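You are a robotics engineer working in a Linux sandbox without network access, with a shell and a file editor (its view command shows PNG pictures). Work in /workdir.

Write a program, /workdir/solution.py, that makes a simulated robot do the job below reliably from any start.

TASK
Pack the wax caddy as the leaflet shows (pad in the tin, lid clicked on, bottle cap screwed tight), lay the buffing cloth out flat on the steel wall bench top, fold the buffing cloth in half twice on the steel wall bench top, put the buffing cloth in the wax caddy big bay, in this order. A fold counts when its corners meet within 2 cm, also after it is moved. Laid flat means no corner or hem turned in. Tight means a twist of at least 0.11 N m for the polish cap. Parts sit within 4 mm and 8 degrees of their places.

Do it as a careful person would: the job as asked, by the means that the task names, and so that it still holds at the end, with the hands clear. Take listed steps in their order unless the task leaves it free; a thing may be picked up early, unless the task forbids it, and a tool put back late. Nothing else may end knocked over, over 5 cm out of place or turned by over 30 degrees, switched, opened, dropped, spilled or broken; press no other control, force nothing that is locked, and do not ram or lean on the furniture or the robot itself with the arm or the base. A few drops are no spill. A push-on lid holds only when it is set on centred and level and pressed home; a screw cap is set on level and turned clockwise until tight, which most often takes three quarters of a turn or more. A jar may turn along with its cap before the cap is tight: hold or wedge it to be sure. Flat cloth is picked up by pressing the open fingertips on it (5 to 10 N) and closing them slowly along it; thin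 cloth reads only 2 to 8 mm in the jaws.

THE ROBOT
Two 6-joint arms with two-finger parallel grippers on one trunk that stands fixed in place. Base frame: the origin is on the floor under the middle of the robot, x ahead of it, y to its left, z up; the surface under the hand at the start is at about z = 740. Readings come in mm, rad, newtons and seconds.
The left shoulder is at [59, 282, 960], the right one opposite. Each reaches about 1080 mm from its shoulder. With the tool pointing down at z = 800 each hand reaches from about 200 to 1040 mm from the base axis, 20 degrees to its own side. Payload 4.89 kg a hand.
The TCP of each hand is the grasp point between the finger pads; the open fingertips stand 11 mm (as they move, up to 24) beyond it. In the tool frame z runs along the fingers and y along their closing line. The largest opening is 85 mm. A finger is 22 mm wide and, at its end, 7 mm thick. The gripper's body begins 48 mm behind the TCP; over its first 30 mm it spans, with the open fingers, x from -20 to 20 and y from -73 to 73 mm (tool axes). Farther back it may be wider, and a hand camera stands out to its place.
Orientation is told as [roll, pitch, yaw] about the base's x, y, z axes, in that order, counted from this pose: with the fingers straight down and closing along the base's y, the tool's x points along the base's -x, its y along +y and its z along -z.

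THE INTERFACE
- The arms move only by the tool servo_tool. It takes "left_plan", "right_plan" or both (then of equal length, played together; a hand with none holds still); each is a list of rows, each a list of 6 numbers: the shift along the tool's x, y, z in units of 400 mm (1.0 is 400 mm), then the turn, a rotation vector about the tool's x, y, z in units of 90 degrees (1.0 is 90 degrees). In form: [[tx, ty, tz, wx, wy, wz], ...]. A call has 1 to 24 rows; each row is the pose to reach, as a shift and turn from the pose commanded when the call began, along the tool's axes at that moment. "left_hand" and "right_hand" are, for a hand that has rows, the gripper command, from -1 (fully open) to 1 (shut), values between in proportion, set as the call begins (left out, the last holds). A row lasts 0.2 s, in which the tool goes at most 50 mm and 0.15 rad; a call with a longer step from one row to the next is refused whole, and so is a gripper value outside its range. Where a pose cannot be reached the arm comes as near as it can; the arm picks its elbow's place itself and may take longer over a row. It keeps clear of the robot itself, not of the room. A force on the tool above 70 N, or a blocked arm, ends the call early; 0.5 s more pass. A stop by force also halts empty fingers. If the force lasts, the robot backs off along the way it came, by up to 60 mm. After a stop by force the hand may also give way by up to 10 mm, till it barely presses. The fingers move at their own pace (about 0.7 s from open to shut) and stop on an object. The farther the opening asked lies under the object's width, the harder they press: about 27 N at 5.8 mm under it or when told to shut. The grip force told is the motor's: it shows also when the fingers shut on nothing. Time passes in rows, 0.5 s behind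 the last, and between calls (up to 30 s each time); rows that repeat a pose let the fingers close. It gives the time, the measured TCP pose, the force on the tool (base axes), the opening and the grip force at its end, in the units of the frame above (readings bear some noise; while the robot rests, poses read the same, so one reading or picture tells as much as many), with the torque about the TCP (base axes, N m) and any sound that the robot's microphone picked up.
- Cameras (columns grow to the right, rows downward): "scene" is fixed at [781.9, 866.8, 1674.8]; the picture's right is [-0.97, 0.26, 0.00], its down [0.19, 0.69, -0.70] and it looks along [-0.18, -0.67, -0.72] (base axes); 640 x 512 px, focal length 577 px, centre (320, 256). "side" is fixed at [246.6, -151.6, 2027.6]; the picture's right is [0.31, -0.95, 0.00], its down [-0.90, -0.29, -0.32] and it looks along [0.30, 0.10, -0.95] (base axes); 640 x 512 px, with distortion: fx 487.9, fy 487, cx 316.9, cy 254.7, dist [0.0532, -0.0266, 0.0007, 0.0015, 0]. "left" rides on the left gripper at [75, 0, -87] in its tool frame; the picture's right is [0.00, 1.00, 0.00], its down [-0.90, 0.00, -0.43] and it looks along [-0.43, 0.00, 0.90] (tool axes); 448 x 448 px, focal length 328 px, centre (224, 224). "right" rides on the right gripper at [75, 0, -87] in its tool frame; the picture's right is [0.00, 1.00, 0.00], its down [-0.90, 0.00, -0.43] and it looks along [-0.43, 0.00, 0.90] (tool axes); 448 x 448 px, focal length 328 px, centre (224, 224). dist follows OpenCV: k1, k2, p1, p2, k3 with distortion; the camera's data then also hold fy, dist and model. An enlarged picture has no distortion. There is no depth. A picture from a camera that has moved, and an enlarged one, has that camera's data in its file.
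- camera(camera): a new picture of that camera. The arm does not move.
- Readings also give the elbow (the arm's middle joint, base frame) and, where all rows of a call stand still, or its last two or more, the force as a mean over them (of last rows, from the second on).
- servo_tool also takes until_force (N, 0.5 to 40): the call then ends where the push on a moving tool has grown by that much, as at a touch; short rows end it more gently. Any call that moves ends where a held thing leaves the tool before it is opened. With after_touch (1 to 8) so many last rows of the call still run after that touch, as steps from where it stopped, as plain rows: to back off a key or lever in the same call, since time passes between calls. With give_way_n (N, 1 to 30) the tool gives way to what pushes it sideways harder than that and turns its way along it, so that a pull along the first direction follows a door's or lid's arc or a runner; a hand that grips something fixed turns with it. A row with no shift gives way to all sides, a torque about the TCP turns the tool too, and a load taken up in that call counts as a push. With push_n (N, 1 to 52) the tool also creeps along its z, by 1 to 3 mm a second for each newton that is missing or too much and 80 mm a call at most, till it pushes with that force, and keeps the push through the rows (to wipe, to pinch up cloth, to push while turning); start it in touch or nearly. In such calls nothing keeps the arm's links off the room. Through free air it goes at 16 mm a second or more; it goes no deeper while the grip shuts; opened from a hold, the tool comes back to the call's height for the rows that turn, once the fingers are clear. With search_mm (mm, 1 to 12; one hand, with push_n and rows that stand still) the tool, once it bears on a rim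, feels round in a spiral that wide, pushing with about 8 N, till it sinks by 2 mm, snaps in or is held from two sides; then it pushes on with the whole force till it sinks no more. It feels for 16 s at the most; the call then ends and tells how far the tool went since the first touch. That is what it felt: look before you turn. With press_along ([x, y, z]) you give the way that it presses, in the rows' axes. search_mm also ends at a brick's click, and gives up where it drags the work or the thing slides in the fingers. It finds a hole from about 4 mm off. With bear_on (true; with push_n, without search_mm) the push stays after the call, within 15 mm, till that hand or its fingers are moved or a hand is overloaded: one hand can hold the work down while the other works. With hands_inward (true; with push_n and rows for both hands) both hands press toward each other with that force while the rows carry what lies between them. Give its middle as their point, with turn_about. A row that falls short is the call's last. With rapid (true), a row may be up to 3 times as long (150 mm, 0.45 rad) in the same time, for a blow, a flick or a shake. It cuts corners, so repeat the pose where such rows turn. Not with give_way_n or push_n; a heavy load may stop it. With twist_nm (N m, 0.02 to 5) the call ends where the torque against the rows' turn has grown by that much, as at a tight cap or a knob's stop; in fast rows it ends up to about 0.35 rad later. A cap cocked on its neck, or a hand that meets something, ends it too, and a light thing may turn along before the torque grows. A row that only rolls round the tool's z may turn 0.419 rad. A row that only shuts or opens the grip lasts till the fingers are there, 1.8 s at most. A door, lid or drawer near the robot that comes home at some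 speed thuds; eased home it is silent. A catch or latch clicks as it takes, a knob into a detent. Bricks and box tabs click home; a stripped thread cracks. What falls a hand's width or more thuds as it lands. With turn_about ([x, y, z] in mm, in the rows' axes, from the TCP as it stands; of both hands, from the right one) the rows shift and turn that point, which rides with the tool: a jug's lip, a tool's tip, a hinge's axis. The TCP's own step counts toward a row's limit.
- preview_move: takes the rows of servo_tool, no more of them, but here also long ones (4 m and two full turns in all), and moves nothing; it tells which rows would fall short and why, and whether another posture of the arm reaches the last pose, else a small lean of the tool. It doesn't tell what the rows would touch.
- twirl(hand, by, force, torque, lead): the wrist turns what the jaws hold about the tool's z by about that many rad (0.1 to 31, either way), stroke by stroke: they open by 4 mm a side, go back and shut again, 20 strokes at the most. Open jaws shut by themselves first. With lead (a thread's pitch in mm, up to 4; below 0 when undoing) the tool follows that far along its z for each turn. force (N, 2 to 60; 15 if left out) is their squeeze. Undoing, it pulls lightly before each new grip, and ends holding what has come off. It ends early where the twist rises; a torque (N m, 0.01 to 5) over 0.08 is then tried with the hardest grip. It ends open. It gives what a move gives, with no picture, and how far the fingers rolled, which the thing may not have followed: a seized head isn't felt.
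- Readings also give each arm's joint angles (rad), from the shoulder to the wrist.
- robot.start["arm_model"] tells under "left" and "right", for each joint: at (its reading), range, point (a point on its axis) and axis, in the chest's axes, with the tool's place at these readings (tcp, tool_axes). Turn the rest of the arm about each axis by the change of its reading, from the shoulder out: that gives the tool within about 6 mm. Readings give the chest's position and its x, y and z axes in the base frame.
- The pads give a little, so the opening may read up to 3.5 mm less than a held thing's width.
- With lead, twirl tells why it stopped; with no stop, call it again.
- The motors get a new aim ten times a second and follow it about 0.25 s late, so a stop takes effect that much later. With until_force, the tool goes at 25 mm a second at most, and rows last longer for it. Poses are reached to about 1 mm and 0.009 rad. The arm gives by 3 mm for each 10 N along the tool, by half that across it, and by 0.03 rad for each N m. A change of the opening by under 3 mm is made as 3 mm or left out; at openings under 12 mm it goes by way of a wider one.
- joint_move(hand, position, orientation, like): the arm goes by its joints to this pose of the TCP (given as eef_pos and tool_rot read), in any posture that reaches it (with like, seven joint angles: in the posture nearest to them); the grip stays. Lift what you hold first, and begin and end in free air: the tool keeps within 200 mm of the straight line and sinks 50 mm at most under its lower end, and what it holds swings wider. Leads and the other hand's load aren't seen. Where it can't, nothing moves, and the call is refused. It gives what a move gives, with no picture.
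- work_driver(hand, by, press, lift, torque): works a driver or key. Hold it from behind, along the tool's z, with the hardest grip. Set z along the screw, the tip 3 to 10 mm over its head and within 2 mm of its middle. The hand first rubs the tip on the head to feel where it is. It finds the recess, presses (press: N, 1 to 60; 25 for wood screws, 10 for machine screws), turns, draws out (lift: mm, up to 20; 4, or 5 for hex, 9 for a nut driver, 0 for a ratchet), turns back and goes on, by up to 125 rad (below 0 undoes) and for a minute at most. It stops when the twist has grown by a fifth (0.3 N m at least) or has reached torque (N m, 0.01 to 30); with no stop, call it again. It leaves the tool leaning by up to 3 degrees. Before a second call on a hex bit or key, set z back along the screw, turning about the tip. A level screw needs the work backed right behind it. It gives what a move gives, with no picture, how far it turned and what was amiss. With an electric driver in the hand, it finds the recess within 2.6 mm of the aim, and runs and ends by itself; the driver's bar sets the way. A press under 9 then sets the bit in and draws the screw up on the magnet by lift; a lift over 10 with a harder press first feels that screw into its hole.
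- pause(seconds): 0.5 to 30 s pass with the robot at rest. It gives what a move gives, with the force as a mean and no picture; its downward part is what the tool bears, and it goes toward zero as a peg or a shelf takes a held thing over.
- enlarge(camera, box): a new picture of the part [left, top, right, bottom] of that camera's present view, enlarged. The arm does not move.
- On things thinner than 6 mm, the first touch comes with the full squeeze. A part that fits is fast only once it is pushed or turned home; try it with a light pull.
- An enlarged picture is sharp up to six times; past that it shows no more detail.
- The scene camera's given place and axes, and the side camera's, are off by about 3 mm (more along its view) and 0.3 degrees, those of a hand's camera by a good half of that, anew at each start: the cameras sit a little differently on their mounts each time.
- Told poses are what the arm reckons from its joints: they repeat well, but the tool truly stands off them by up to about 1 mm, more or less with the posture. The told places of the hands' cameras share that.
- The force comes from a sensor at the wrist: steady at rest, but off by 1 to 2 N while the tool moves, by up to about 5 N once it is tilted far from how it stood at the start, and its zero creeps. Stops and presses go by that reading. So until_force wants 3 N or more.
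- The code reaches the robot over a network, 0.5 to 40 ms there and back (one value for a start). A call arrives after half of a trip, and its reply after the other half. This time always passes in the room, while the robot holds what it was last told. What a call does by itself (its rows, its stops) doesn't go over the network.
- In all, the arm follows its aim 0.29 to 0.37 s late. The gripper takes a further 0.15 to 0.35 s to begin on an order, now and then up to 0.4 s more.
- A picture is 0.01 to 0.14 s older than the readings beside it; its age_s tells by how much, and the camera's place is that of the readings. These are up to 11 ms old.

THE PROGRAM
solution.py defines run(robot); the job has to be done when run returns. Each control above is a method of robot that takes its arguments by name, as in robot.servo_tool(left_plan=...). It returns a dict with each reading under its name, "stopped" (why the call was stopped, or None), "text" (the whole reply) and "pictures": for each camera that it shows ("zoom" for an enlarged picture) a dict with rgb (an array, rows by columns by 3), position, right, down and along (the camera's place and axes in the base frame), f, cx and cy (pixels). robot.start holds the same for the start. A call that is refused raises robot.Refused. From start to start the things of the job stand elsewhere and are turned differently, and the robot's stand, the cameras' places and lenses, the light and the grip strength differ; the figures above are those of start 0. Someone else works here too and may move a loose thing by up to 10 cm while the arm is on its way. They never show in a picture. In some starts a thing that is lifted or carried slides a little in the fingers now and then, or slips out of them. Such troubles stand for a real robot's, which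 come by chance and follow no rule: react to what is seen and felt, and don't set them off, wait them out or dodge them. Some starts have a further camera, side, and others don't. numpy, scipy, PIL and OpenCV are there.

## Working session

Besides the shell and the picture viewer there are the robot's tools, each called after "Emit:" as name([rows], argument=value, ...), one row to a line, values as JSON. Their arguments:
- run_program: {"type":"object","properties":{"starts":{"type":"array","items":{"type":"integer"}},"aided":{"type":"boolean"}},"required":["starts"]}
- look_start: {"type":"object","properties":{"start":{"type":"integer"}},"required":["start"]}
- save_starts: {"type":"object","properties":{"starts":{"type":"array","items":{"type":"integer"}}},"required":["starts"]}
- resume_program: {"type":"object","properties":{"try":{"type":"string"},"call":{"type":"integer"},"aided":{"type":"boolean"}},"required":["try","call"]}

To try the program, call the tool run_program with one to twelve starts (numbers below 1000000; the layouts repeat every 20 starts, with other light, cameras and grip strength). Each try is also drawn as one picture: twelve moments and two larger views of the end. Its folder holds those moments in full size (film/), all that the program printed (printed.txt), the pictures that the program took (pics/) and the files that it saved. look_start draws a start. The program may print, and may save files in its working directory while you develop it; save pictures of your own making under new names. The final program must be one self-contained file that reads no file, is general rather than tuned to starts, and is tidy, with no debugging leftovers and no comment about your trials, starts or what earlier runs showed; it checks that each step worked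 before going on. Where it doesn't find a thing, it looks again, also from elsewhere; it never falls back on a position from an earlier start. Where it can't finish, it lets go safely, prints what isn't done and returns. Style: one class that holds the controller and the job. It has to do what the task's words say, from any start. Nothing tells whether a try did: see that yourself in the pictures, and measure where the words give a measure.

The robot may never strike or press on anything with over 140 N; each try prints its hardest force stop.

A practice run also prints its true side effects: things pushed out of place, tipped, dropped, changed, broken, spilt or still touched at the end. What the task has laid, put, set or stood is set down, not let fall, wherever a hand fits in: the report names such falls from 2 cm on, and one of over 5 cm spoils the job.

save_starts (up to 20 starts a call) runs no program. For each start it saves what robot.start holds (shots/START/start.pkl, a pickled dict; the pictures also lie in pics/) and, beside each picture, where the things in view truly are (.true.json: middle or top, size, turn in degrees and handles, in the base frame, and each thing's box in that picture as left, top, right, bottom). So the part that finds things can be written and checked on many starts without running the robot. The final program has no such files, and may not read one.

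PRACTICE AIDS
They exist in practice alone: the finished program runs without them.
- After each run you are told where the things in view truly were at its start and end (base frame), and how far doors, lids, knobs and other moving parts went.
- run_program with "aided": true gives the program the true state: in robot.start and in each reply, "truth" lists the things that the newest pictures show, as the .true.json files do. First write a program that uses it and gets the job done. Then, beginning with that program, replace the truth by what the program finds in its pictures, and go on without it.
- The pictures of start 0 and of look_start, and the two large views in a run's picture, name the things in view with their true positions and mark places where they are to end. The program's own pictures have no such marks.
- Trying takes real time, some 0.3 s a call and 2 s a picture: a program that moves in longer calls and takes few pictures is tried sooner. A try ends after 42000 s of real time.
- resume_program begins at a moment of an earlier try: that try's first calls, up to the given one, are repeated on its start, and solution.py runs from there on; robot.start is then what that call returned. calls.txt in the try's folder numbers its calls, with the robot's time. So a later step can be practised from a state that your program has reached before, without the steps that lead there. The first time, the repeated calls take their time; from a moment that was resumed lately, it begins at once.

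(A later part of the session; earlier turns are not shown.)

```bash
cd /workdir && ls && cat mk.sh && cat exps/stow0.py && cat variants.txt | tail -5 && cat src/70_fold.py
```

```text
__pycache__
chain.py
cv1.py
ear.py
exp.py
exps
fl.py
lay.py
lg.py
lr.py
m1.png
m2.png
m3.png
mk.sh
mock.py
mock2.py
mock3.py
mock4.py
montage.py
off.py
pics
rel.sh
runs
sf.py
shots
show_truth.py
solution.py
src
st.py
st2.py
start0
t_corner.py
t_fit.py
t_fit2.py
t_flat.py
t_flat2.py
t_survey.py
tf.py
tools.py
v
variants.txt
vg.py
vh.py
vs.py
#!/bin/bash
cd /workdir
if [ -n "$1" ]; then cat src/[0-8]*.py src/dev.py $1 > solution.py; else cat src/[0-9]*.py | grep -v '# dev$' > solution.py; fi
python3 -m py_compile solution.py && date
MID={198: [[538.2, 122.3], [466.2, 41.1], [546.0, -29.7], [614.2, 48.9]], 197: [[531.2, 120.6], [458.5, 42.5], [537.4, -29.4], [607.5, 48.7]], 176: [[497.3, 137.5], [415.4, 65.5], [489.0, -13.3], [567.4, 59.8]], 182: [[570.2, 124.2], [495.1, 46.4], [572.6, -27.2], [645.6, 49.7]], 194: [[471.1, 98.4], [399.0, 17.4], [479.5, -52.5], [549.2, 26.9]], 188: [[511.1, 176.4], [438.6, 101.6], [513.7, 27.1], [589.3, 102.7]]}
BAY={198:(591,-329),197:(593,-380),176:(592,-327),182:(691,-326),194:(586,-382),188:(589,-280)}
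def variant():
    L=open('/workdir/variants.txt').read().strip().split('\n'); open('/workdir/variants.txt','w').write('\n'.join(L[1:])+'\n'); return eval('dict(%s)'%L[0]),L[0]
class St(Dev):
    depth=23; gap=56; twist=0; push=7; top=800; steps=0; pics=0; aside=0; speed=25; order=None; bend=0; endat=None; prof=None; lean=0; m='A'
    def rel(s,tag,diag=None):
        s.scene()
        if not s.truth('buffing cloth'): s.note(s.robot.camera(camera='right'))
        c=s.T['buffing cloth']; O=s.own()
        if s.order is None: s.order=np.arange(4)
        d=O.mean(0)[:2]-np.array(c['centre'][:2]) if diag is None else diag
        R=s.turned((O-O.mean(0))[:,:2],QUARTER/2-s.bearing(d))
        print('%-8s sp %4.1f o%.1f g%.0f'%(tag,np.linalg.norm(O-O[:,None],axis=2).max(),s.opening('right'),s.state['right_grip_force']),np.c_[R,O[:,2]-740].round().astype(int).tolist(),'' if s.truth('buffing cloth') else 'stale')
        if s.pics: s.picture('left',list(c['centre']),130)
    def grab(s,start,yaw):
        s.touch({'right':(start,yaw)},s.gap,s.push)
        if s.steps: s.rel('touch')
        s.stand({'right':0},rows=2,push_n=s.push)
        if s.steps: s.rel('shut')
        s.move('right',s.pose('right')+[0,0,15,0,0,0],step=20,hold=2); s.rel('trial')
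    def stow(s,middles,heel):
        centre = middles.mean(0)
        heel = min(middles + np.roll(middles, 1, 0) - centre, key=lambda xy: np.linalg.norm(xy - heel))
        ahead, forward = s.unit(heel - centre), DIAGONALS[3]; depth=s.depth
        start, end = heel - depth * ahead + s.turned([0,s.aside],s.bearing(-ahead)), s.caddy["bay"] + (98 - depth) * forward
        if s.endat: end=s.caddy['bay']+s.endat
        forward=s.turned(forward,s.bend)
        s.grab(start,s.bearing(-ahead)+s.twist)
        turns = [start, end - np.clip((end - start) @ forward, 0, 330) * forward, end]
        tail, way = centre, [s.leaning(start, TABLE + 20, s.bearing(-ahead)+s.twist)]
        for first, second in zip(turns, turns[1:]):
            for xy in np.linspace(first, second, int(np.linalg.norm(second - first) / 20) + 2)[1:]:
                tail = xy + 70 * s.unit(tail - xy)
                z = np.interp(np.linalg.norm(xy - end), *(s.prof or ((0, 60, 260, 330), (760, s.top, s.top, 760))))
                way.append(s.leaning(xy, z, s.bearing(tail - xy)+s.twist, s.unit(xy-tail), s.lean*np.interp(np.linalg.norm(xy-end),(0,50,130,260,380),(0,0,1,1,0))))
        way.append(s.leaning(end, 750, way[-1][5]))
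        if s.steps:
            for part in np.array_split(np.array(way),s.steps):
                s.move('right',*part,step=s.speed); s.rel('d%.0f'%np.linalg.norm(part[-1][:2]-end))
        else: s.move('right',*way,step=s.speed); s.rel('in bay')
        s.unpinch(['right'],s.gap); s.rel('let go'); c=s.T['buffing cloth']; print('mid',(np.array(c['centre'][:2])-s.caddy['bay']).round(),'corner',(s.own().mean(0)[:2]-s.caddy['bay']).round())
def run(robot):
    import traceback,os,re
    k=int(re.findall(r'start(\d+)',os.getcwd())[-1]); s=St(robot); V,txt=variant(); print('VAR',txt); s.__dict__.update(V)
    try:
        s.caddy={'bay':np.array(BAY[k],float)}; m=np.array(MID[k])
        if s.pics: s.fly({'left':[s.eye(s.caddy['bay']+(-80,170),260,(120,380))]})
        s.rel('start'); s.stow(m,m.mean(0)-100)
        s.move('right',s.eye(s.caddy['bay'],410,yaw=-QUARTER),step=60,turn=.3,rapid=True); s.picture('right',[*s.caddy['bay'],744],140)
    except Exception as e: print('FAILED',repr(e),traceback.format_exc()[-600:])
    print([l for l in open('log.txt') if 'SHORT' in l or 'STOP' in l])


    # -------------------------------------------------------- folding and stowing

    def fold_across(self, middles):
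        """Lifts the cloth at both ends of the crease till its halves hang, and lays them down toward the caddy."""
        near, far = middles[[1, 3]]
        along = self.unit(far - near)
        turn, yaws = self.wrap(self.bearing(along) - QUARTER), (QUARTER, QUARTER)
        ends = far - 12 * along, near + 12 * along
        if not self.pinch({hand: (xy, turn + QUARTER) for hand, xy in zip(HANDS, ends)}, [20]):
            return False
        width = np.linalg.norm(ends[0] - ends[1]) + 1
        last = np.array([min(680, self.leaflet[:, 0].min() - 45) - CLOTH / 2, self.work[1] - 56])
        while self.span("left", self.leaning(last + (width / 2, 0), TABLE + 14, 0.0, (0, -1), STEEP)) > 785:
            last[1] += 3

        def way(*steps):
            return [(last + (0, back), TABLE + z, -QUARTER, yaws, (0, -1), lean * STEEP) for back, z, lean in steps]
        self.abreast([(np.mean(ends, 0), TABLE + 155, turn, yaws), *way((290, 148, 0))], width, step=25, hold=3)
        self.abreast(way((155, 115, 0.15), (100, 70, 0.45)), width, step=148, turn=0.4, rapid=True)
        self.abreast(way((60, 42, 0.85), (25, 25, 1), (0, 14, 1)), width, step=20)
        self.say("fold1 laid")  # dev
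        return True

    def withdraw(self, opening, shifts):
        """Opens the hands, draws them off the cloth by {hand: shift} and raises them."""
        self.stand(dict.fromkeys(shifts, opening))
        self.follow({hand: [self.pose(hand) + [*shift, 0, 0, 0] + [0, 0, up, 0, 0, 0] for up in (0, 80)]
                     for hand, shift in shifts.items()}, step=12)

    def view_strip(self, heel):
        """The near and the far open corner of the once folded cloth, or None if its layers do not cover."""
        middle = heel + (CLOTH / 2, CLOTH / 4)
        self.fly({"left": [self.raised("left", 930), self.eye(middle, 400, (0, 90))]}, {"left": 85})
        self.note(self.robot.pause(seconds=0.5))
        pic = self.picture("left", [*middle, TABLE], 200)
        far, near, hinge = (self.outermost(pic, middle + np.sign(way) * (CLOTH / 2, CLOTH / 4), way)
                            for way in DIAGONALS[[0, 1, 3]])
        self.log("STRIP heel", heel, "near", near, "far", far, "hinge", hinge); self.report()  # dev
        if any(xy is None for xy in (far, near, hinge)):
            return None
        covered = np.linalg.norm(far - near) < CLOTH + 12 and np.linalg.norm(far - hinge) < CLOTH / 2 + 8
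        return (near, far) if covered else None

    def catch_hem(self, heel, corner, entry):
        """While the right hand lifts the strip by its heel, the left one slips a finger under the near hem, entry
        from the crease, runs along that hem to the open corner and shuts on both layers."""
        def left(x, y, z, opening):
            return self.spatula(heel + (x, y), TABLE + z, -QUARTER, (-1, 0), opening)

        def right(x, y, z):
            return self.leaning(heel + (x, y), TABLE + z, 0.0, (0, -1), STEEP)
        x, y = corner - heel
        self.fly({"left": [self.at(heel + (0, 150), 900, -QUARTER)]}, {"left": 76})
        for *place, opening, lifted, step in (
                (-20, 85, 60, 76, (20, 26, 42), 20), (-14, entry, 8, 76, (20, 26, 42), 20),
                (22, entry, 8, 76, (20, 26, 42), 10), (22, 48, 9, 44, (20, 26, 42), 6),
                (20, 64, 9, 12, (18, 24, 34), 6), (20 + x / 2, 94, 7.4, 12, (16, 21, 26), 10),
                (21 + x, y - 21, 7.4, 12, (15, 19, 22), 10)):
            self.follow({"left": [left(*place, opening)], "right": [right(*lifted)]}, step=step, turn=0.11,
                        grips={"left": opening})
            self.short({"left": left(*place, opening), "right": right(*lifted)})  # dev
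            if place[1] == entry or self.PEEK and place[1] < 70: self.peek("at%d_%d" % tuple(place[:2]))  # dev
        self.stand({"left": 0})
        self.peek("caught")  # dev
        return self.holds_cloth(*HANDS) and self.opening("left") > TWO_PLIES[0]

    def swing(self, far, turn, width, *way):
        """Moves the held hem along the strip through steps of (x, z, lean, twist): the place of the left fingertips
        from the far corner, their lean, and the twist of the right hand, which holds the hem nearer to its edge."""
        ahead, aside = self.turned(np.eye(2), turn)
        paths = {hand: [] for hand in HANDS}
        for x, z, lean, twist in way:
            xy = far + x * ahead - INSET * aside
            paths["left"].append(self.leaning(xy, TABLE + z, turn - QUARTER, ahead, lean))
            paths["right"].append(self.leaning(xy - 9 * np.cos(twist) * ahead - width * aside,
                                               TABLE + z + 9 * np.sin(twist), turn - twist, -aside, STEEP))
        self.follow(paths, step=20, turn=0.11)
        self.short({hand: path[-1] for hand, path in paths.items()})  # dev

    def fold_over(self, far):
        """Draws the strip back from the leaflet and lays the held hem over onto the far one, which the left camera
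        keeps in sight and which can only come nearer; gives the middle of the folded cloth."""
        y = self.fingertips("left")[1]
        width = y - self.fingertips("right")[1]
        far = np.array([min(far[0] - 40, self.leaflet[:, 0].min() - 150), y + INSET])
        near = far - (CLOTH - 10, 0)
        self.swing(far, 0.0, width, (-258, 50, -0.4, 0.6), (-222, 83, -0.5, 0.87))
        for step in ((-138, 134, -0.1, QUARTER), (-75, 106, 0.3, 2.0), (-41, 59, 0.5, 2.35), (-12, 17, 0.6, 2.7)):
            self.note(self.robot.pause(seconds=0.5))
            seen = self.outermost(self.picture("left", [*far, TABLE], 70), far, DIAGONALS[0])
            self.log("FAR expected", far, "seen", seen, "tips", self.fingertips("left")); self.report()  # dev
            if seen is not None:
                far = np.array([min(far[0], seen[0] - 2), seen[1] - 2])
            self.swing(far, self.bearing(far - near), width, step)
        self.peek("laid")  # dev
        self.withdraw(15, {"left": (26, 0, 10), "right": (0, -22, 16)})
        return far - CLOTH / 4

    def fold_twice(self, limit):
        """Folds the flat cloth; gives the middles of its sides, or None if a fold does not measure right."""
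        for _ in range(4):
            middles, size = self.gauge("left", self.cloth.mean(0), 210)
            if size.min() < CLOTH - 20:
                return None
            if self.fold_across(middles):
                break
        else:
            return None
        heel, back_off = self.fingertips("right")[:2] - (12, 18), (0, -17, 14)
        held = self.holds_cloth(*HANDS)
        self.withdraw(24, {"left": back_off})
        for entry in (30, 20):
            corners = self.view_strip(heel) if held else None
            if corners is None:
                break
            if self.catch_hem(heel, corners[0], entry):
                middles, size = self.gauge("right", self.fold_over(corners[1]), 140)
                stagger = self.stagger()
                print(f"The folded cloth measures {size[0]:.0f} by {size[1]:.0f} mm, staggered by {stagger:.0f} mm.")
                square = np.all(np.abs(size - CLOTH / 2 - (2, 5)) < (8, 10))
                return middles if square and stagger < limit else None
            self.withdraw(24, {"left": (-30, 0, 15)})
            held = self.holds_cloth("right")
        self.withdraw(24, {"right": back_off})
        return None

    def unfold(self):
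        """Shakes a folded cloth out by its far left corner, a free one after either fold; False if it did not."""
        corners = self.corners(self.view_cloth(self.work))
        if not corners or self.share() > 0.6:
            return False
        return self.hoist(max(corners, key=lambda corner: corner.xy @ DIAGONALS[0]), 30, TWO_PLIES[1])

    def stow(self, middles, heel):
        """Takes the folded cloth by the corner where all its layers join, the one nearest to heel, and draws it
        cornerwise over the caddy's rim into the bay; gives where that corner then is."""
        centre = middles.mean(0)
        heel = min(middles + np.roll(middles, 1, 0) - centre, key=lambda xy: np.linalg.norm(xy - heel))
        ahead, forward = self.unit(heel - centre), DIAGONALS[3]
        depth, opening = 23, 56
        start, end = heel - depth * ahead, self.caddy["bay"] + (98 - depth) * forward
        if not self.pinch({"right": (start, self.bearing(-ahead))}, [15], opening=opening):
            return heel
        self.report()  # dev
        turns = [start, end - np.clip((end - start) @ forward, 0, 330) * forward, end]
        tail, way = centre, [self.leaning(start, TABLE + 20, self.bearing(-ahead))]
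        for first, second in zip(turns, turns[1:]):
            for xy in np.linspace(first, second, int(np.linalg.norm(second - first) / 20) + 2)[1:]:
                tail = xy + 70 * self.unit(tail - xy)
                z = np.interp(np.linalg.norm(xy - end), (0, 60, 260, 330), (760, 800, 800, 760))
                way.append(self.leaning(xy, z, self.bearing(tail - xy)))
        self.move("right", *way, self.leaning(end, 750, way[-1][5]), step=25)
        self.say("in bay", ["right"]); self.report()  # dev
        heel = self.pose("right")[:2] + depth * forward
        self.unpinch(["right"], opening)
        return heel

    def fold_cloth(self):
        """Lays the cloth flat and folds it, anew if a fold goes wrong; gives the middles of its sides."""
        self.work = np.array([min(760, self.leaflet[:, 0].min() - 45) - 195, max(self.caddy["bay"][1] + 380, 10)])
        for attempt, limit in enumerate(STAGGERS):
            self.flatten(hung=attempt > 0 and self.unfold())
            middles = self.fold_twice(limit)
            if middles is not None:
                return middles
            print("The folds did not come out right.")
        raise Unfinished("the cloth could not be folded evenly")

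    def stow_cloth(self, middles):
        heel = middles.mean(0) - 100
        for _ in range(3):
            heel = self.stow(middles, heel)
            middles, size = self.gauge("right", self.spot_cloth("right", heel, 310)[1], 140)
            if middles is None or size.max() > 180:
                break
            if np.abs(self.cloth - self.caddy["bay"]).max() < 108:
                return
        raise Unfinished("the cloth does not lie folded in the bay")
```

```bash
cd /workdir && ls runs | tail -25
```

```text
071_start195
071_start196
071_start197
071_start198
071_start199
072_start198
073_start198
074_start198
075_start198
076_start198
077_start198
078_start198
079_start198
080_start198
081_start197
082_start197
083_start197
084_start176
085_start176
086_start176
087_start176
088_start176
089_start176
090_start197
091_start198
```

```bash
cd /workdir && ls runs/089_start176 runs/090_start197 runs/091_start198 | head -60; for d in runs/088_start176 runs/089_start176 runs/090_start197 runs/091_start198; do echo $d; cat $d/printed.txt | cut -c1-200 | tail -12; done
```

```text
runs/089_start176:
calls.txt
film
film.png
log.txt
p001_run_.json
p001_run_.png
pics
printed.txt
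solution.py

runs/090_start197:
calls.txt
film
film.png
log.txt
p001_run_.json
p001_run_.png
pics
printed.txt
solution.py

runs/091_start198:
calls.txt
film
film.png
log.txt
p001_run_.json
p001_run_.png
pics
printed.txt
solution.py
runs/088_start176
VAR twist=-0.785,depth=27,aside=5,gap=58,prof=((0,260,330),(800,800,760))
start    sp  9.9 o84.7 g0 [[0, -1, 3], [1, -3, 1], [-5, 3, 6], [4, 1, 4]] 
trial    sp  9.7 o3.4 g26 [[0, -1, 2], [1, -3, 1], [-5, 3, 6], [4, 1, 4]] 
in bay   sp 10.8 o3.4 g25 [[0, 3, 7], [-2, 2, 5], [-4, -1, 10], [6, -4, 9]] 
let go   sp 10.2 o64.2 g0 [[0, 3, 7], [-1, 2, 5], [-4, -2, 10], [5, -3, 10]] 
[]
runs/089_start176
VAR twist=-0.785,depth=27,aside=5,gap=58,prof=((0,260,330),(800,800,760)),bend=.14,endat=(48,-62)
start    sp  9.9 o84.7 g0 [[0, -1, 3], [1, -3, 1], [-5, 3, 6], [4, 1, 4]] 
trial    sp 10.7 o4.6 g26 [[-1, -1, 2], [1, -3, 1], [-5, 4, 6], [5, 0, 4]] 
in bay   sp 12.9 o4.2 g26 [[0, 1, 6], [-3, 4, 5], [-3, -2, 10], [6, -4, 7]] 
let go   sp 13.8 o63.5 g0 [[-1, 2, 6], [-4, 4, 5], [-2, -2, 10], [6, -4, 8]] 
mid [ 1. -8.] corner [-56.  70.]
[]
runs/090_start197
VAR twist=-0.785,depth=27,aside=5,gap=58,prof=((0,260,330),(800,800,760)),bend=.14,endat=(48,-62)
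start    sp 12.9 o85.2 g0 [[4, -1, 1], [-5, 2, 10], [4, -2, 11], [-4, 1, 2]] 
trial    sp 15.3 o6.0 g20 [[5, 1, 1], [-8, -1, 10], [5, -1, 11], [-2, 1, 2]] 
in bay   sp 16.3 o4.8 g42 [[1, 4, 5], [-7, -6, 14], [7, -2, 17], [-2, 4, 9]] 
let go   sp 16.3 o64.3 g0 [[1, 5, 5], [-7, -6, 14], [6, -2, 18], [-1, 4, 9]] 
mid [  3. -12.] corner [-65.  57.]
[]
runs/091_start198
VAR twist=-0.785,depth=27,aside=5,gap=58,prof=((0,260,330),(800,800,760)),bend=.14,endat=(48,-62)
start    sp 17.8 o85.1 g0 [[6, 1, 2], [-2, 0, 3], [4, -3, 1], [-8, 2, 13]] 
trial    sp 19.4 o6.1 g25 [[7, 1, 2], [-2, 0, 2], [4, -3, 1], [-9, 3, 13]] 
in bay   sp 21.5 o5.8 g24 [[6, 0, 6], [0, 0, 6], [4, -2, 5], [-10, 3, 20]] 
let go   sp 21.4 o64.0 g0 [[6, 0, 7], [0, 0, 7], [4, -2, 5], [-10, 2, 20]] 
mid [  6. -15.] corner [-54.  61.]
[]
```

```bash
cd /workdir && cat src/00_head.py src/10_motion.py src/90_main.py src/dev.py
```

```text
from collections import namedtuple

import cv2
import numpy as np
from scipy import ndimage
from scipy.optimize import least_squares
from scipy.spatial.transform import Rotation

HANDS = ("left", "right")
OTHER = {"left": "right", "right": "left"}
SIDE = {"left": 1, "right": -1}
ARM_BASE = {"left": np.array([60.0, 420.0]), "right": np.array([60.0, -420.0])}
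PARKED = {"left": (400.0, 540.0), "right": (400.0, -390.0)}
SHOULDER = 960.0
REACH = 800.0
DOWN = np.diag([-1.0, 1.0, -1.0])
LENS = np.array([75.0, 0.0, -87.0])
TABLE = 740.0
QUARTER = np.pi / 2

# bite: how high over its foot the fingertips take a part. well, mouth, seat: where it goes,
# the height at which its foot enters and the height at which it rests. yaw: of the hand there.
Part = namedtuple("Part", "width height bite well mouth seat yaw")
PARTS = {
    "tin": Part(56, 38, 21, "big well", 760, 744, 0.8),
    "pad": Part(44, 16, 6.5, "big well", 782, 778, 0.8),
    "lid": Part(58, 24, 8, "big well", 782, 775.5, 0.8),
    "bottle": Part(38, 89, 40, "middle well", 760, 744, -QUARTER),
    "cap": Part(25, 17, 4, "middle well", 833, 827, 2.55),
    "brush": Part(27, 76, 32, "small well", 760, 744, -QUARTER),
}
# What a thing shows from above: a circle's radius, the colour in it, and its depth under the top.
CIRCLES = {
    "tin": (26, "yellow", 0), "pad": (21.7, "orange", 0), "filled tin": (26, "orange", 0), "lid": (28.5, "dark", 0),
    "bottle": (18.6, "white", 19), "cap": (12.3, "green", 0), "brush": (12.7, "dark", 6),
    "big well": (29, "bluish", 0), "middle well": (20.2, "bluish", 0), "small well": (14.2, "bluish", 0),
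}
# Places in the caddy, from its middle, along its long side and to the left of that.
CADDY = {"big well": (110, 67), "middle well": (110, -10.5), "small well": (110, -75), "bay": (-39, 0)}

EDGE = 401.0  # from the middle of the bay to the near edge of the bench

CLOTH = 297.0
DIAGONALS = np.array([[1, 1], [-1, 1], [-1, -1], [1, -1]]) / np.sqrt(2)
PINCH = 36.0
# The jaws read less than the first with one ply of cloth in them, and more than the second with four.
TWO_PLIES = (2.15, 3.35)
# How far a hand leans when it lays a hem down, and when it runs a finger under one.
STEEP, SLANT = 0.87, 0.8
INSET = 19.0  # from the open corner to the left fingertips that lay the hem down in the second fold
ROUNDS = 50  # how often the cloth is looked at and worked before laying it flat is given up
STAGGERS = (18, 18, 20, 20, 20)  # how far apart the folded corners may lie, for each attempt at folding
# A point of the cloth's outline. legs: the ways along the outline from it, anticlockwise and clockwise.
Corner = namedtuple("Corner", "xy legs inward index doubt")
# One of the four tips of the nearly flat cloth. xy: where it belongs. flaw: how far it falls short or stands up.
Tip = namedtuple("Tip", "xy blunt flaw")
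# Where a hand can pinch the outline. onward: the way along it toward the other hand.
Hold = namedtuple("Hold", "xy onward doubt at_corner")


class Unfinished(Exception):
    """A step could not be done."""


class WaxKitJob:
    """Controller and job. A pose is [x, y, z, roll, pitch, yaw] in the base frame (mm, rad)."""

    def __init__(self, robot):
        self.robot = robot
        self.state = dict(robot.start)
        self.loose = {}
        self.packed = []
        self.caddy = {}
        self.leaflet = None
        self.cloth = None
        self.work = None
        self.lays = 0  # from a whole hem
        self.vain = 0  # lays in a row that left the cloth doubled
        self.hung = False  # from a free corner
        self.lens_error = {hand: np.zeros(2) for hand in HANDS}

    # ------------------------------------------------------------------ readings

    def note(self, reply):
        self.state.update(reply)
        return reply

    def pose(self, hand):
        """The measured pose, its yaw counted within the range of the last joint."""
        roll, pitch, yaw = self.state[hand + "_tool_rot"]
        joints = self.state[hand + "_joint angles"]
        roughly = SIDE[hand] * (joints[-1] - joints[0])
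        return np.array([*self.state[hand + "_eef_pos"], roll, pitch, roughly + self.wrap(yaw - roughly)])

    def fingertips(self, hand):
        pose = self.pose(hand)
        return pose[:3] + self.tip(0) * self.axes(pose)[:, 2]

    def force(self, hand):
        return np.array(self.state[hand + "_contact_force"])

    def opening(self, hand):
        return self.state[hand + "_opening"]

    # ------------------------------------------------------------------ geometry

    @staticmethod
    def wrap(angle, period=2 * np.pi):
        return (angle + period / 2) % period - period / 2

    @staticmethod
    def unit(vector):
        return np.asarray(vector, float) / max(np.linalg.norm(vector), 1e-9)

    @staticmethod
    def turned(vectors, angle):
        return np.asarray(vectors, float) @ [[np.cos(angle), np.sin(angle)], [-np.sin(angle), np.cos(angle)]]

    @staticmethod
    def bearing(vector):
        return np.arctan2(vector[1], vector[0])

    @staticmethod
    def axes(pose):
        return Rotation.from_euler("xyz", pose[3:]).as_matrix() @ DOWN

    @staticmethod
    def at(xy, z, yaw):
        return np.array([xy[0], xy[1], z, 0.0, 0.0, yaw])

    @staticmethod
    def tip(opening):
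        """How far the fingertips stand beyond the TCP at this opening."""
        return 24.3 - 57.15 + np.sqrt(57.15 ** 2 - (opening / 2 - 6) ** 2)

    @staticmethod
    def heading(hand, xy):
        """The yaw at which the last joint is in the middle of its range when the hand is at xy."""
        ray = np.asarray(xy[:2]) - ARM_BASE[hand]
        return np.arctan2(ray[1], ray[0]) + SIDE[hand] * np.arcsin(min(1.0, 134 / np.linalg.norm(ray)))

    @staticmethod
    def stretch(hand, xy):
        return np.linalg.norm(np.asarray(xy[:2]) - ARM_BASE[hand])

    def span(self, hand, pose):
        """How far the end of the forearm is from the shoulder in this pose; the straight arm spans 817 mm."""
        fingers = self.axes(pose)[:, 2]
        wrist = pose[:3] - 242 * fingers
        across = np.array([*self.turned([0, 1], self.heading(hand, wrist)), 0])
        arm = wrist - 100 * self.unit(np.cross(fingers, across)) - [*ARM_BASE[hand], SHOULDER]
        return np.linalg.norm(arm - (arm @ across) * across)

    def reachable(self, hand, pose):
        """The pose, drawn toward the arm's base if it lies too far out, and ahead if it folds the arm too tight."""
        pose = np.array(pose, float)
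        while self.span(hand, pose) > 800:
            pose[:2] += 3 * self.unit(ARM_BASE[hand] - pose[:2])
        while self.span(hand, pose) < 155:
            pose[0] += 2
        return pose

    def arrived(self, poses, within):
        return all(np.linalg.norm((self.pose(hand) - pose)[:3]) < within for hand, pose in poses.items())

    # -------------------------------------------------------------------- motion

    def play(self, tracks, grips=None, slips=3, **options):
        """Runs equally long lists of poses, one for each hand that moves; goes on after so many slips from a hand."""
        for hand, width in (grips or {}).items():
            options[hand + "_hand"] = float(np.clip(1 - width / 42.5, -1, 1))
        done, total = 0, len(next(iter(tracks.values())))
        while True:
            starts = {hand: self.pose(hand) for hand in tracks}
            count = min(24, total - done)
            while count > 1 and any(abs(t[done + count - 1][5] - starts[h][5]) > 3.0 for h, t in tracks.items()):
                count -= 1
            for hand, track in tracks.items():
                back = self.axes(starts[hand]).T
                options[hand + "_plan"] = [
                    [*map(float, back @ (pose[:3] - starts[hand][:3]) / 400),
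                     *map(float, Rotation.from_matrix(back @ self.axes(pose)).as_rotvec() / QUARTER)]
                    for pose in track[done:done + count]]
            reply = self.note(self.robot.servo_tool(**options))
            if slips and "left the tool" in (reply["stopped"] or ""):
                self.say("slip stop")  # dev
                slips -= 1
                misses = [np.array(track[done:done + count]) - self.pose(hand) for hand, track in tracks.items()]
                done += int(np.linalg.norm(np.array(misses)[..., :3], axis=2).sum(0).argmin())
            elif done + count == total or reply["stopped"]:
                return reply
            else:
                done += count
            tracks = self.bridged(tracks, done, options.get("rapid", False))
            total = len(next(iter(tracks.values())))

    def bridged(self, tracks, done, rapid):
        """The tracks with rows added where a hand lags too far behind its next row."""
        rows = self.between({h: self.pose(h) for h in tracks}, {h: t[done] for h, t in tracks.items()},
                            140 if rapid else 48, 0.42 if rapid else 0.14)
        return {hand: track[:done] + rows[hand] + track[done + 1:] for hand, track in tracks.items()}

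    @staticmethod
    def between(starts, ends, step, turn):
        count = max(max(np.linalg.norm((ends[h] - starts[h])[:3]) / step,
                        np.linalg.norm((ends[h] - starts[h])[3:]) / turn) for h in starts)
        count = max(1, int(np.ceil(count)))
        return {h: list(np.linspace(starts[h], ends[h], count + 1)[1:]) for h in starts}

    def follow(self, paths, step=45.0, turn=0.14, hold=0, grips=None, **options):
        """Moves one or both hands through their waypoints in straight lines."""
        tracks = {hand: [] for hand in paths}
        last = {hand: self.pose(hand) for hand in paths}
        for index in range(max(map(len, paths.values()))):
            ends = {hand: self.reachable(hand, path[min(index, len(path) - 1)]) for hand, path in paths.items()}
            for hand, rows in self.between(last, ends, step, turn).items():
                tracks[hand] += rows
            last = ends
        return self.play({h: t + [t[-1]] * hold for h, t in tracks.items()}, grips, **options)

    def move(self, hand, *poses, grip=None, **options):
        return self.follow({hand: poses}, grips=None if grip is None else {hand: grip}, **options)

    def fly(self, paths, grips=None):
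        """A brisk move of empty hands through free air."""
        return self.follow(paths, step=90.0, turn=0.36, hold=1, grips=grips, rapid=True)

    def stand(self, grips, rows=1, **options):
        """Sets the grip of hands that stand still."""
        return self.play({hand: [self.pose(hand)] * rows for hand in grips}, grips, **options)

    def raised(self, hand, z):
        pose = self.pose(hand)
        pose[2] = max(pose[2], z)
        return pose

    def detour(self, hand, goal, z):
        """Waypoints up to height z, round the leaflet and on to the goal."""
        start = self.raised(hand, z)
        over = np.array([*goal[:2], max(z, goal[2]), *goal[3:]])
        way = [start, over, goal]
        if self.leaflet is not None and abs(start[1] - goal[1]) > 30:
            front, (right, left) = self.leaflet[:, 0].min() - 75, self.leaflet[:, 1]
            if min(start[1], goal[1]) < left + 100 and max(start[1], goal[1]) > right - 100:
                way[1:1] = [np.array([min(pose[0], front), *pose[1:]]) for pose in (start, over)]
        kept = [self.pose(hand)]
        for pose in way[:-1]:
            if min(np.abs(pose - other).max() for other in (kept[-1], goal)) > 3:
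                kept.append(pose)
        return kept[1:] + [goal]

    def travel(self, hand, goal, grip=None):
        """Takes an empty hand over everything that stands on the bench."""
        self.fly({hand: self.detour(hand, goal, 890)}, None if grip is None else {hand: grip})

    def park(self, hand):
        """Takes a hand out of the other one's way; if it does not get there, it first straightens up."""
        goal = self.at(PARKED[hand], 1040, 0.0)
        for attempt in range(3):
            if self.arrived({hand: goal}, 20):
                return
            if attempt:
                x, y, z, *_, yaw = self.raised(hand, 890)
                self.move(hand, self.at((max(x, 420), y), z, yaw), step=25)
            self.move(hand, *self.detour(hand, goal, 890), step=55, turn=0.3, hold=1, rapid=True)

    # ------------------------------------------------------------------- the job

    def let_down(self):
        """Lowers whatever a hand still holds till it bears, and opens the hand."""
        for hand in HANDS:
            if self.state[hand + "_grip_force"] > 2 and self.opening(hand) > 0.7:
                pose = self.pose(hand)
                self.move(hand, self.at(pose, TABLE + 28, pose[5]), step=5, until_force=4)
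                self.stand({hand: min(85, self.opening(hand) + 12)})

    def do(self):
        steps = ["pack the caddy", "lay the cloth flat and fold it twice", "put the cloth in the bay"]
        try:
            self.pack_caddy()
            steps.pop(0)
            middles = self.fold_cloth()
            steps.pop(0)
            self.stow_cloth(middles)
            print("The job is done.")
        except (Unfinished, self.robot.Refused) as trouble:
            print(f"Stopped, as {trouble}. Not done: {'; '.join(steps)}.")
            self.let_down()
        for hand in HANDS:
            self.park(hand)


def run(robot):
    WaxKitJob(robot).do()


import time, json
TRUE={'tin':'paste wax tin','pad':'applicator pad','lid':'wax tin lid','bottle':'polish bottle','cap':'polish cap','brush':'detail brush'}
class Dev(WaxKitJob):
    def __init__(s, robot):
        super().__init__(robot); s.T0=time.time(); s.f=open('log.txt','a'); s.T={}; s.n=0; s.tag='x'; s.note(robot.start)
        if 'left_eef_pos' not in s.state: s.note(robot.pause(seconds=.5))
    def note(s,r):
        for t in r.get('truth') or []: s.T[t['name']]=t
        r=super().note(r)
        if r.get('pictures'): s.fresh=s.state['t']
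        if r.get('stopped') and not any(w in r['stopped'] for w in ('changed by as muc','left the tool')) or 'short' in (r.get('text') or ''):
            import inspect; s.log('  !STOP',[f.function for f in inspect.stack()[1:7] if f.function not in('play','follow','move')],(r.get('stopped') or '')[:160],[l[:160] for l in r['text'].split('\n') if 'short' in l or 'hardest' in l])
        return r
    def log(s,*a):
        np.set_printoptions(precision=1,suppress=True,linewidth=250)
        print('[%4.0f %5.1f]'%(time.time()-s.T0,s.state['t']),*a,file=s.f,flush=True)
    def truth(s,name):
        for t in s.state.get('truth') or []:
            if t['name']==TRUE.get(name,name): return t
    def say(s,tag,hands=HANDS):
        st=s.state
        s.log(tag,*[f"| {h[0]} {st[h+'_eef_pos']} F{st[h+'_contact_force']} o{st[h+'_opening']} g{st[h+'_grip_force']}" for h in hands],(st['stopped'] or '')[:70],[l for l in st['text'].split('\n') if 'heard' in l] or '')
    def picture(s,hand,around=None,half=None):
        import inspect
        pic=super().picture(hand,around,half); s.n+=1
        fr=inspect.stack()[1]; 
        for fr in inspect.stack()[1:]:
            if not fr.function.startswith('<'): break
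        name='p%03d_%s_%s'%(s.n,fr.function,str(fr.frame.f_locals.get('name','')).replace(' ',''))
        d={k:(v.tolist() if isinstance(v,np.ndarray) else v) for k,v in pic.items() if k not in('rgb','image')}
        d.update(truth=s.state.get('truth'),cloth=s.truth('buffing cloth'),known=s.T,hand=hand,pose=s.pose(hand).tolist(),opening=s.opening(hand),t=s.state['t'],around=None if around is None else [float(v) for v in around])
        cv2.imwrite(name+'.png',pic['rgb'][:,:,::-1]); json.dump(d,open(name+'.json','w')); return pic
    def true_at(s,name):
        t=s.truth(name.replace('filled ','')); return t and (t['centre'],t['tilt'])
    def in_hand(s,hand,name): return ''
    def own(s):
        c=s.T.get('buffing cloth'); return None if c is None else np.array(c['own_corners'])
    def viewed(s,corners):
        if time.time()-s.T0>s.LIMIT: raise Unfinished('dev time limit')
        if not s.truth('buffing cloth'): s.scene()
        c=s.T.get('buffing cloth')
        if c is None: s.log('VIEW %.3f'%s.share(),sorted(round(float(k.doubt),1) for k in corners)[:5]); return
        O=s.own(); f=lambda k:(lambda d:'%.1f%s'%(k.doubt,'T%d'%d.argmin() if d.min()<9 else ''))(np.linalg.norm(O[:,:2]-k.xy,axis=1))
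        s.log('VIEW p%d %.3f'%(s.n-4,s.share()),c['lies_open'],c['top_z'],' '.join(f(k) for k in sorted(corners,key=lambda k:k.doubt)[:5]),O.astype(int).tolist())
    def gauged(s,middles,sizes):
        if not s.truth('buffing cloth'): s.scene()
        O=s.own()
        if O is None: s.log('GAUGE',np.mean(sizes,0)); return
        s.log('GAUGE p%d'%(s.n-1),'size',np.mean(sizes,0),'spread %.0f'%np.linalg.norm(O-O[:,None],axis=2).max(),O.astype(int).tolist(),'mid',np.mean(middles,0).round(1).tolist(),'diff',np.mean(middles[0]-middles[1],0))
    SWING=False; LIMIT=4000; fresh=-1
    def report(s):
        if not s.truth('buffing cloth') or s.fresh!=s.state['t']: s.scene()
        if not s.truth('buffing cloth') and s.robot.start.get('truth') is not None: s.note(s.robot.camera(camera='right'))
        O=s.own()
        if O is not None and s.truth('buffing cloth'): s.log('   true',O.round(1).tolist(),s.T['buffing cloth']['top_z'])
    def short(s,poses):
        for h,p in poses.items():
            e=np.linalg.norm((s.pose(h)-p)[:3]); a=np.abs((s.pose(h)-p)[3:]).max()
            if e>3 or a>.05: s.log('  SHORT',h,round(e),round(a,2),p.round(1),s.state['stopped'])
    def peek(s,name,h='left'):
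        p=s.pose(h); s.picture(h,p[:3]+s.axes(p)@[0,0,25],80); s.say(name); s.report()
    BRISK=True; PEEK=False; GRAB=(23,56,0); BENCH=False; ARC=((-137,141,-0.1,QUARTER),(-70,111,.3,2.0),(-36,62,.5,2.35),(-16,15,.6,2.7))
    STRIP=((6,-40,50,.6,70,55),(6,-12,12,.6,70,55),(6,24,12,.6,70,55),(36,24,9,.2,44,50),(52,25,8,0,12,32),(66,26,8,0,5,20),(92,26,8,0,5,14),(92,26,8,0,0,14),(135,26,8,0,6,14))
    def bench_trial(s,start,ahead,depth,opening,twist):
        yaw=s.pose('right')[5]; s.move('right',s.leaning(start+35*ahead,795,yaw),s.leaning(start+50*ahead,795,yaw),s.leaning(start+70*ahead,760,yaw),s.leaning(start+70*ahead,746,yaw),step=25)
        s.say('in bay (bench)',['right']); s.report(); s.unpinch(['right'],opening); return start+(70+depth)*ahead
    def bias(s,b): s.ARC=((-141+b,137+b,-0.1,QUARTER),(-76+1.5*b,108+.85*b,.3,2.0),(-43+1.8*b,60+.55*b,.5,2.35),(-24+2*b,15,.6,2.7))
    def scene(s):
        if s.robot.start.get('truth') is not None: s.note(s.robot.camera(camera='scene'))
    def sweep(s):
        s.survey([]); b=s.caddy['bay']; n={'left':0,'right':0}
        for i in range(10):
            s.scene(); todo=[s.T[TRUE[k]] for k in ['bottle','brush','tin','lid','pad','cap'] if TRUE[k] in s.T]
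            todo=[t for t in todo if b[1]+100<t['centre'][1]<b[1]+790 and t['centre'][2]>735]
            if not todo: break
            t=todo[0]; p=t['centre']; d=t['size'][0]; z=max(747,740+t['size'][2]-25)+s.tip(d); h='left' if p[1]>20 else 'right'
            if t.get('tilt',0)>30: z=747+s.tip(d)
            if s.pose(OTHER[h])[2]<1000: s.park(OTHER[h])
            s.travel(h,s.at(p,880,0),min(85,d+26)); s.move(h,s.at(p,z,0)); s.stand({h:0}); j=n[h]; n[h]+=1
            q=b+([-310+70*(j%3),885-70*(j//3)] if h=='left' else [-320+70*(j%3),-190+70*(j//3)])
            s.fly({h:[s.at(p,890,0),s.at(q,890,0),s.at(q,z+40,0)]}); s.move(h,s.at(q,z+8,0),step=20); s.stand({h:min(85,d+20)}); s.fly({h:[s.at(q,900,0)]})
        s.loose={}; s.log('swept',[(k,s.T[TRUE[k]]['centre']) for k in TRUE if TRUE[k] in s.T],b)
```

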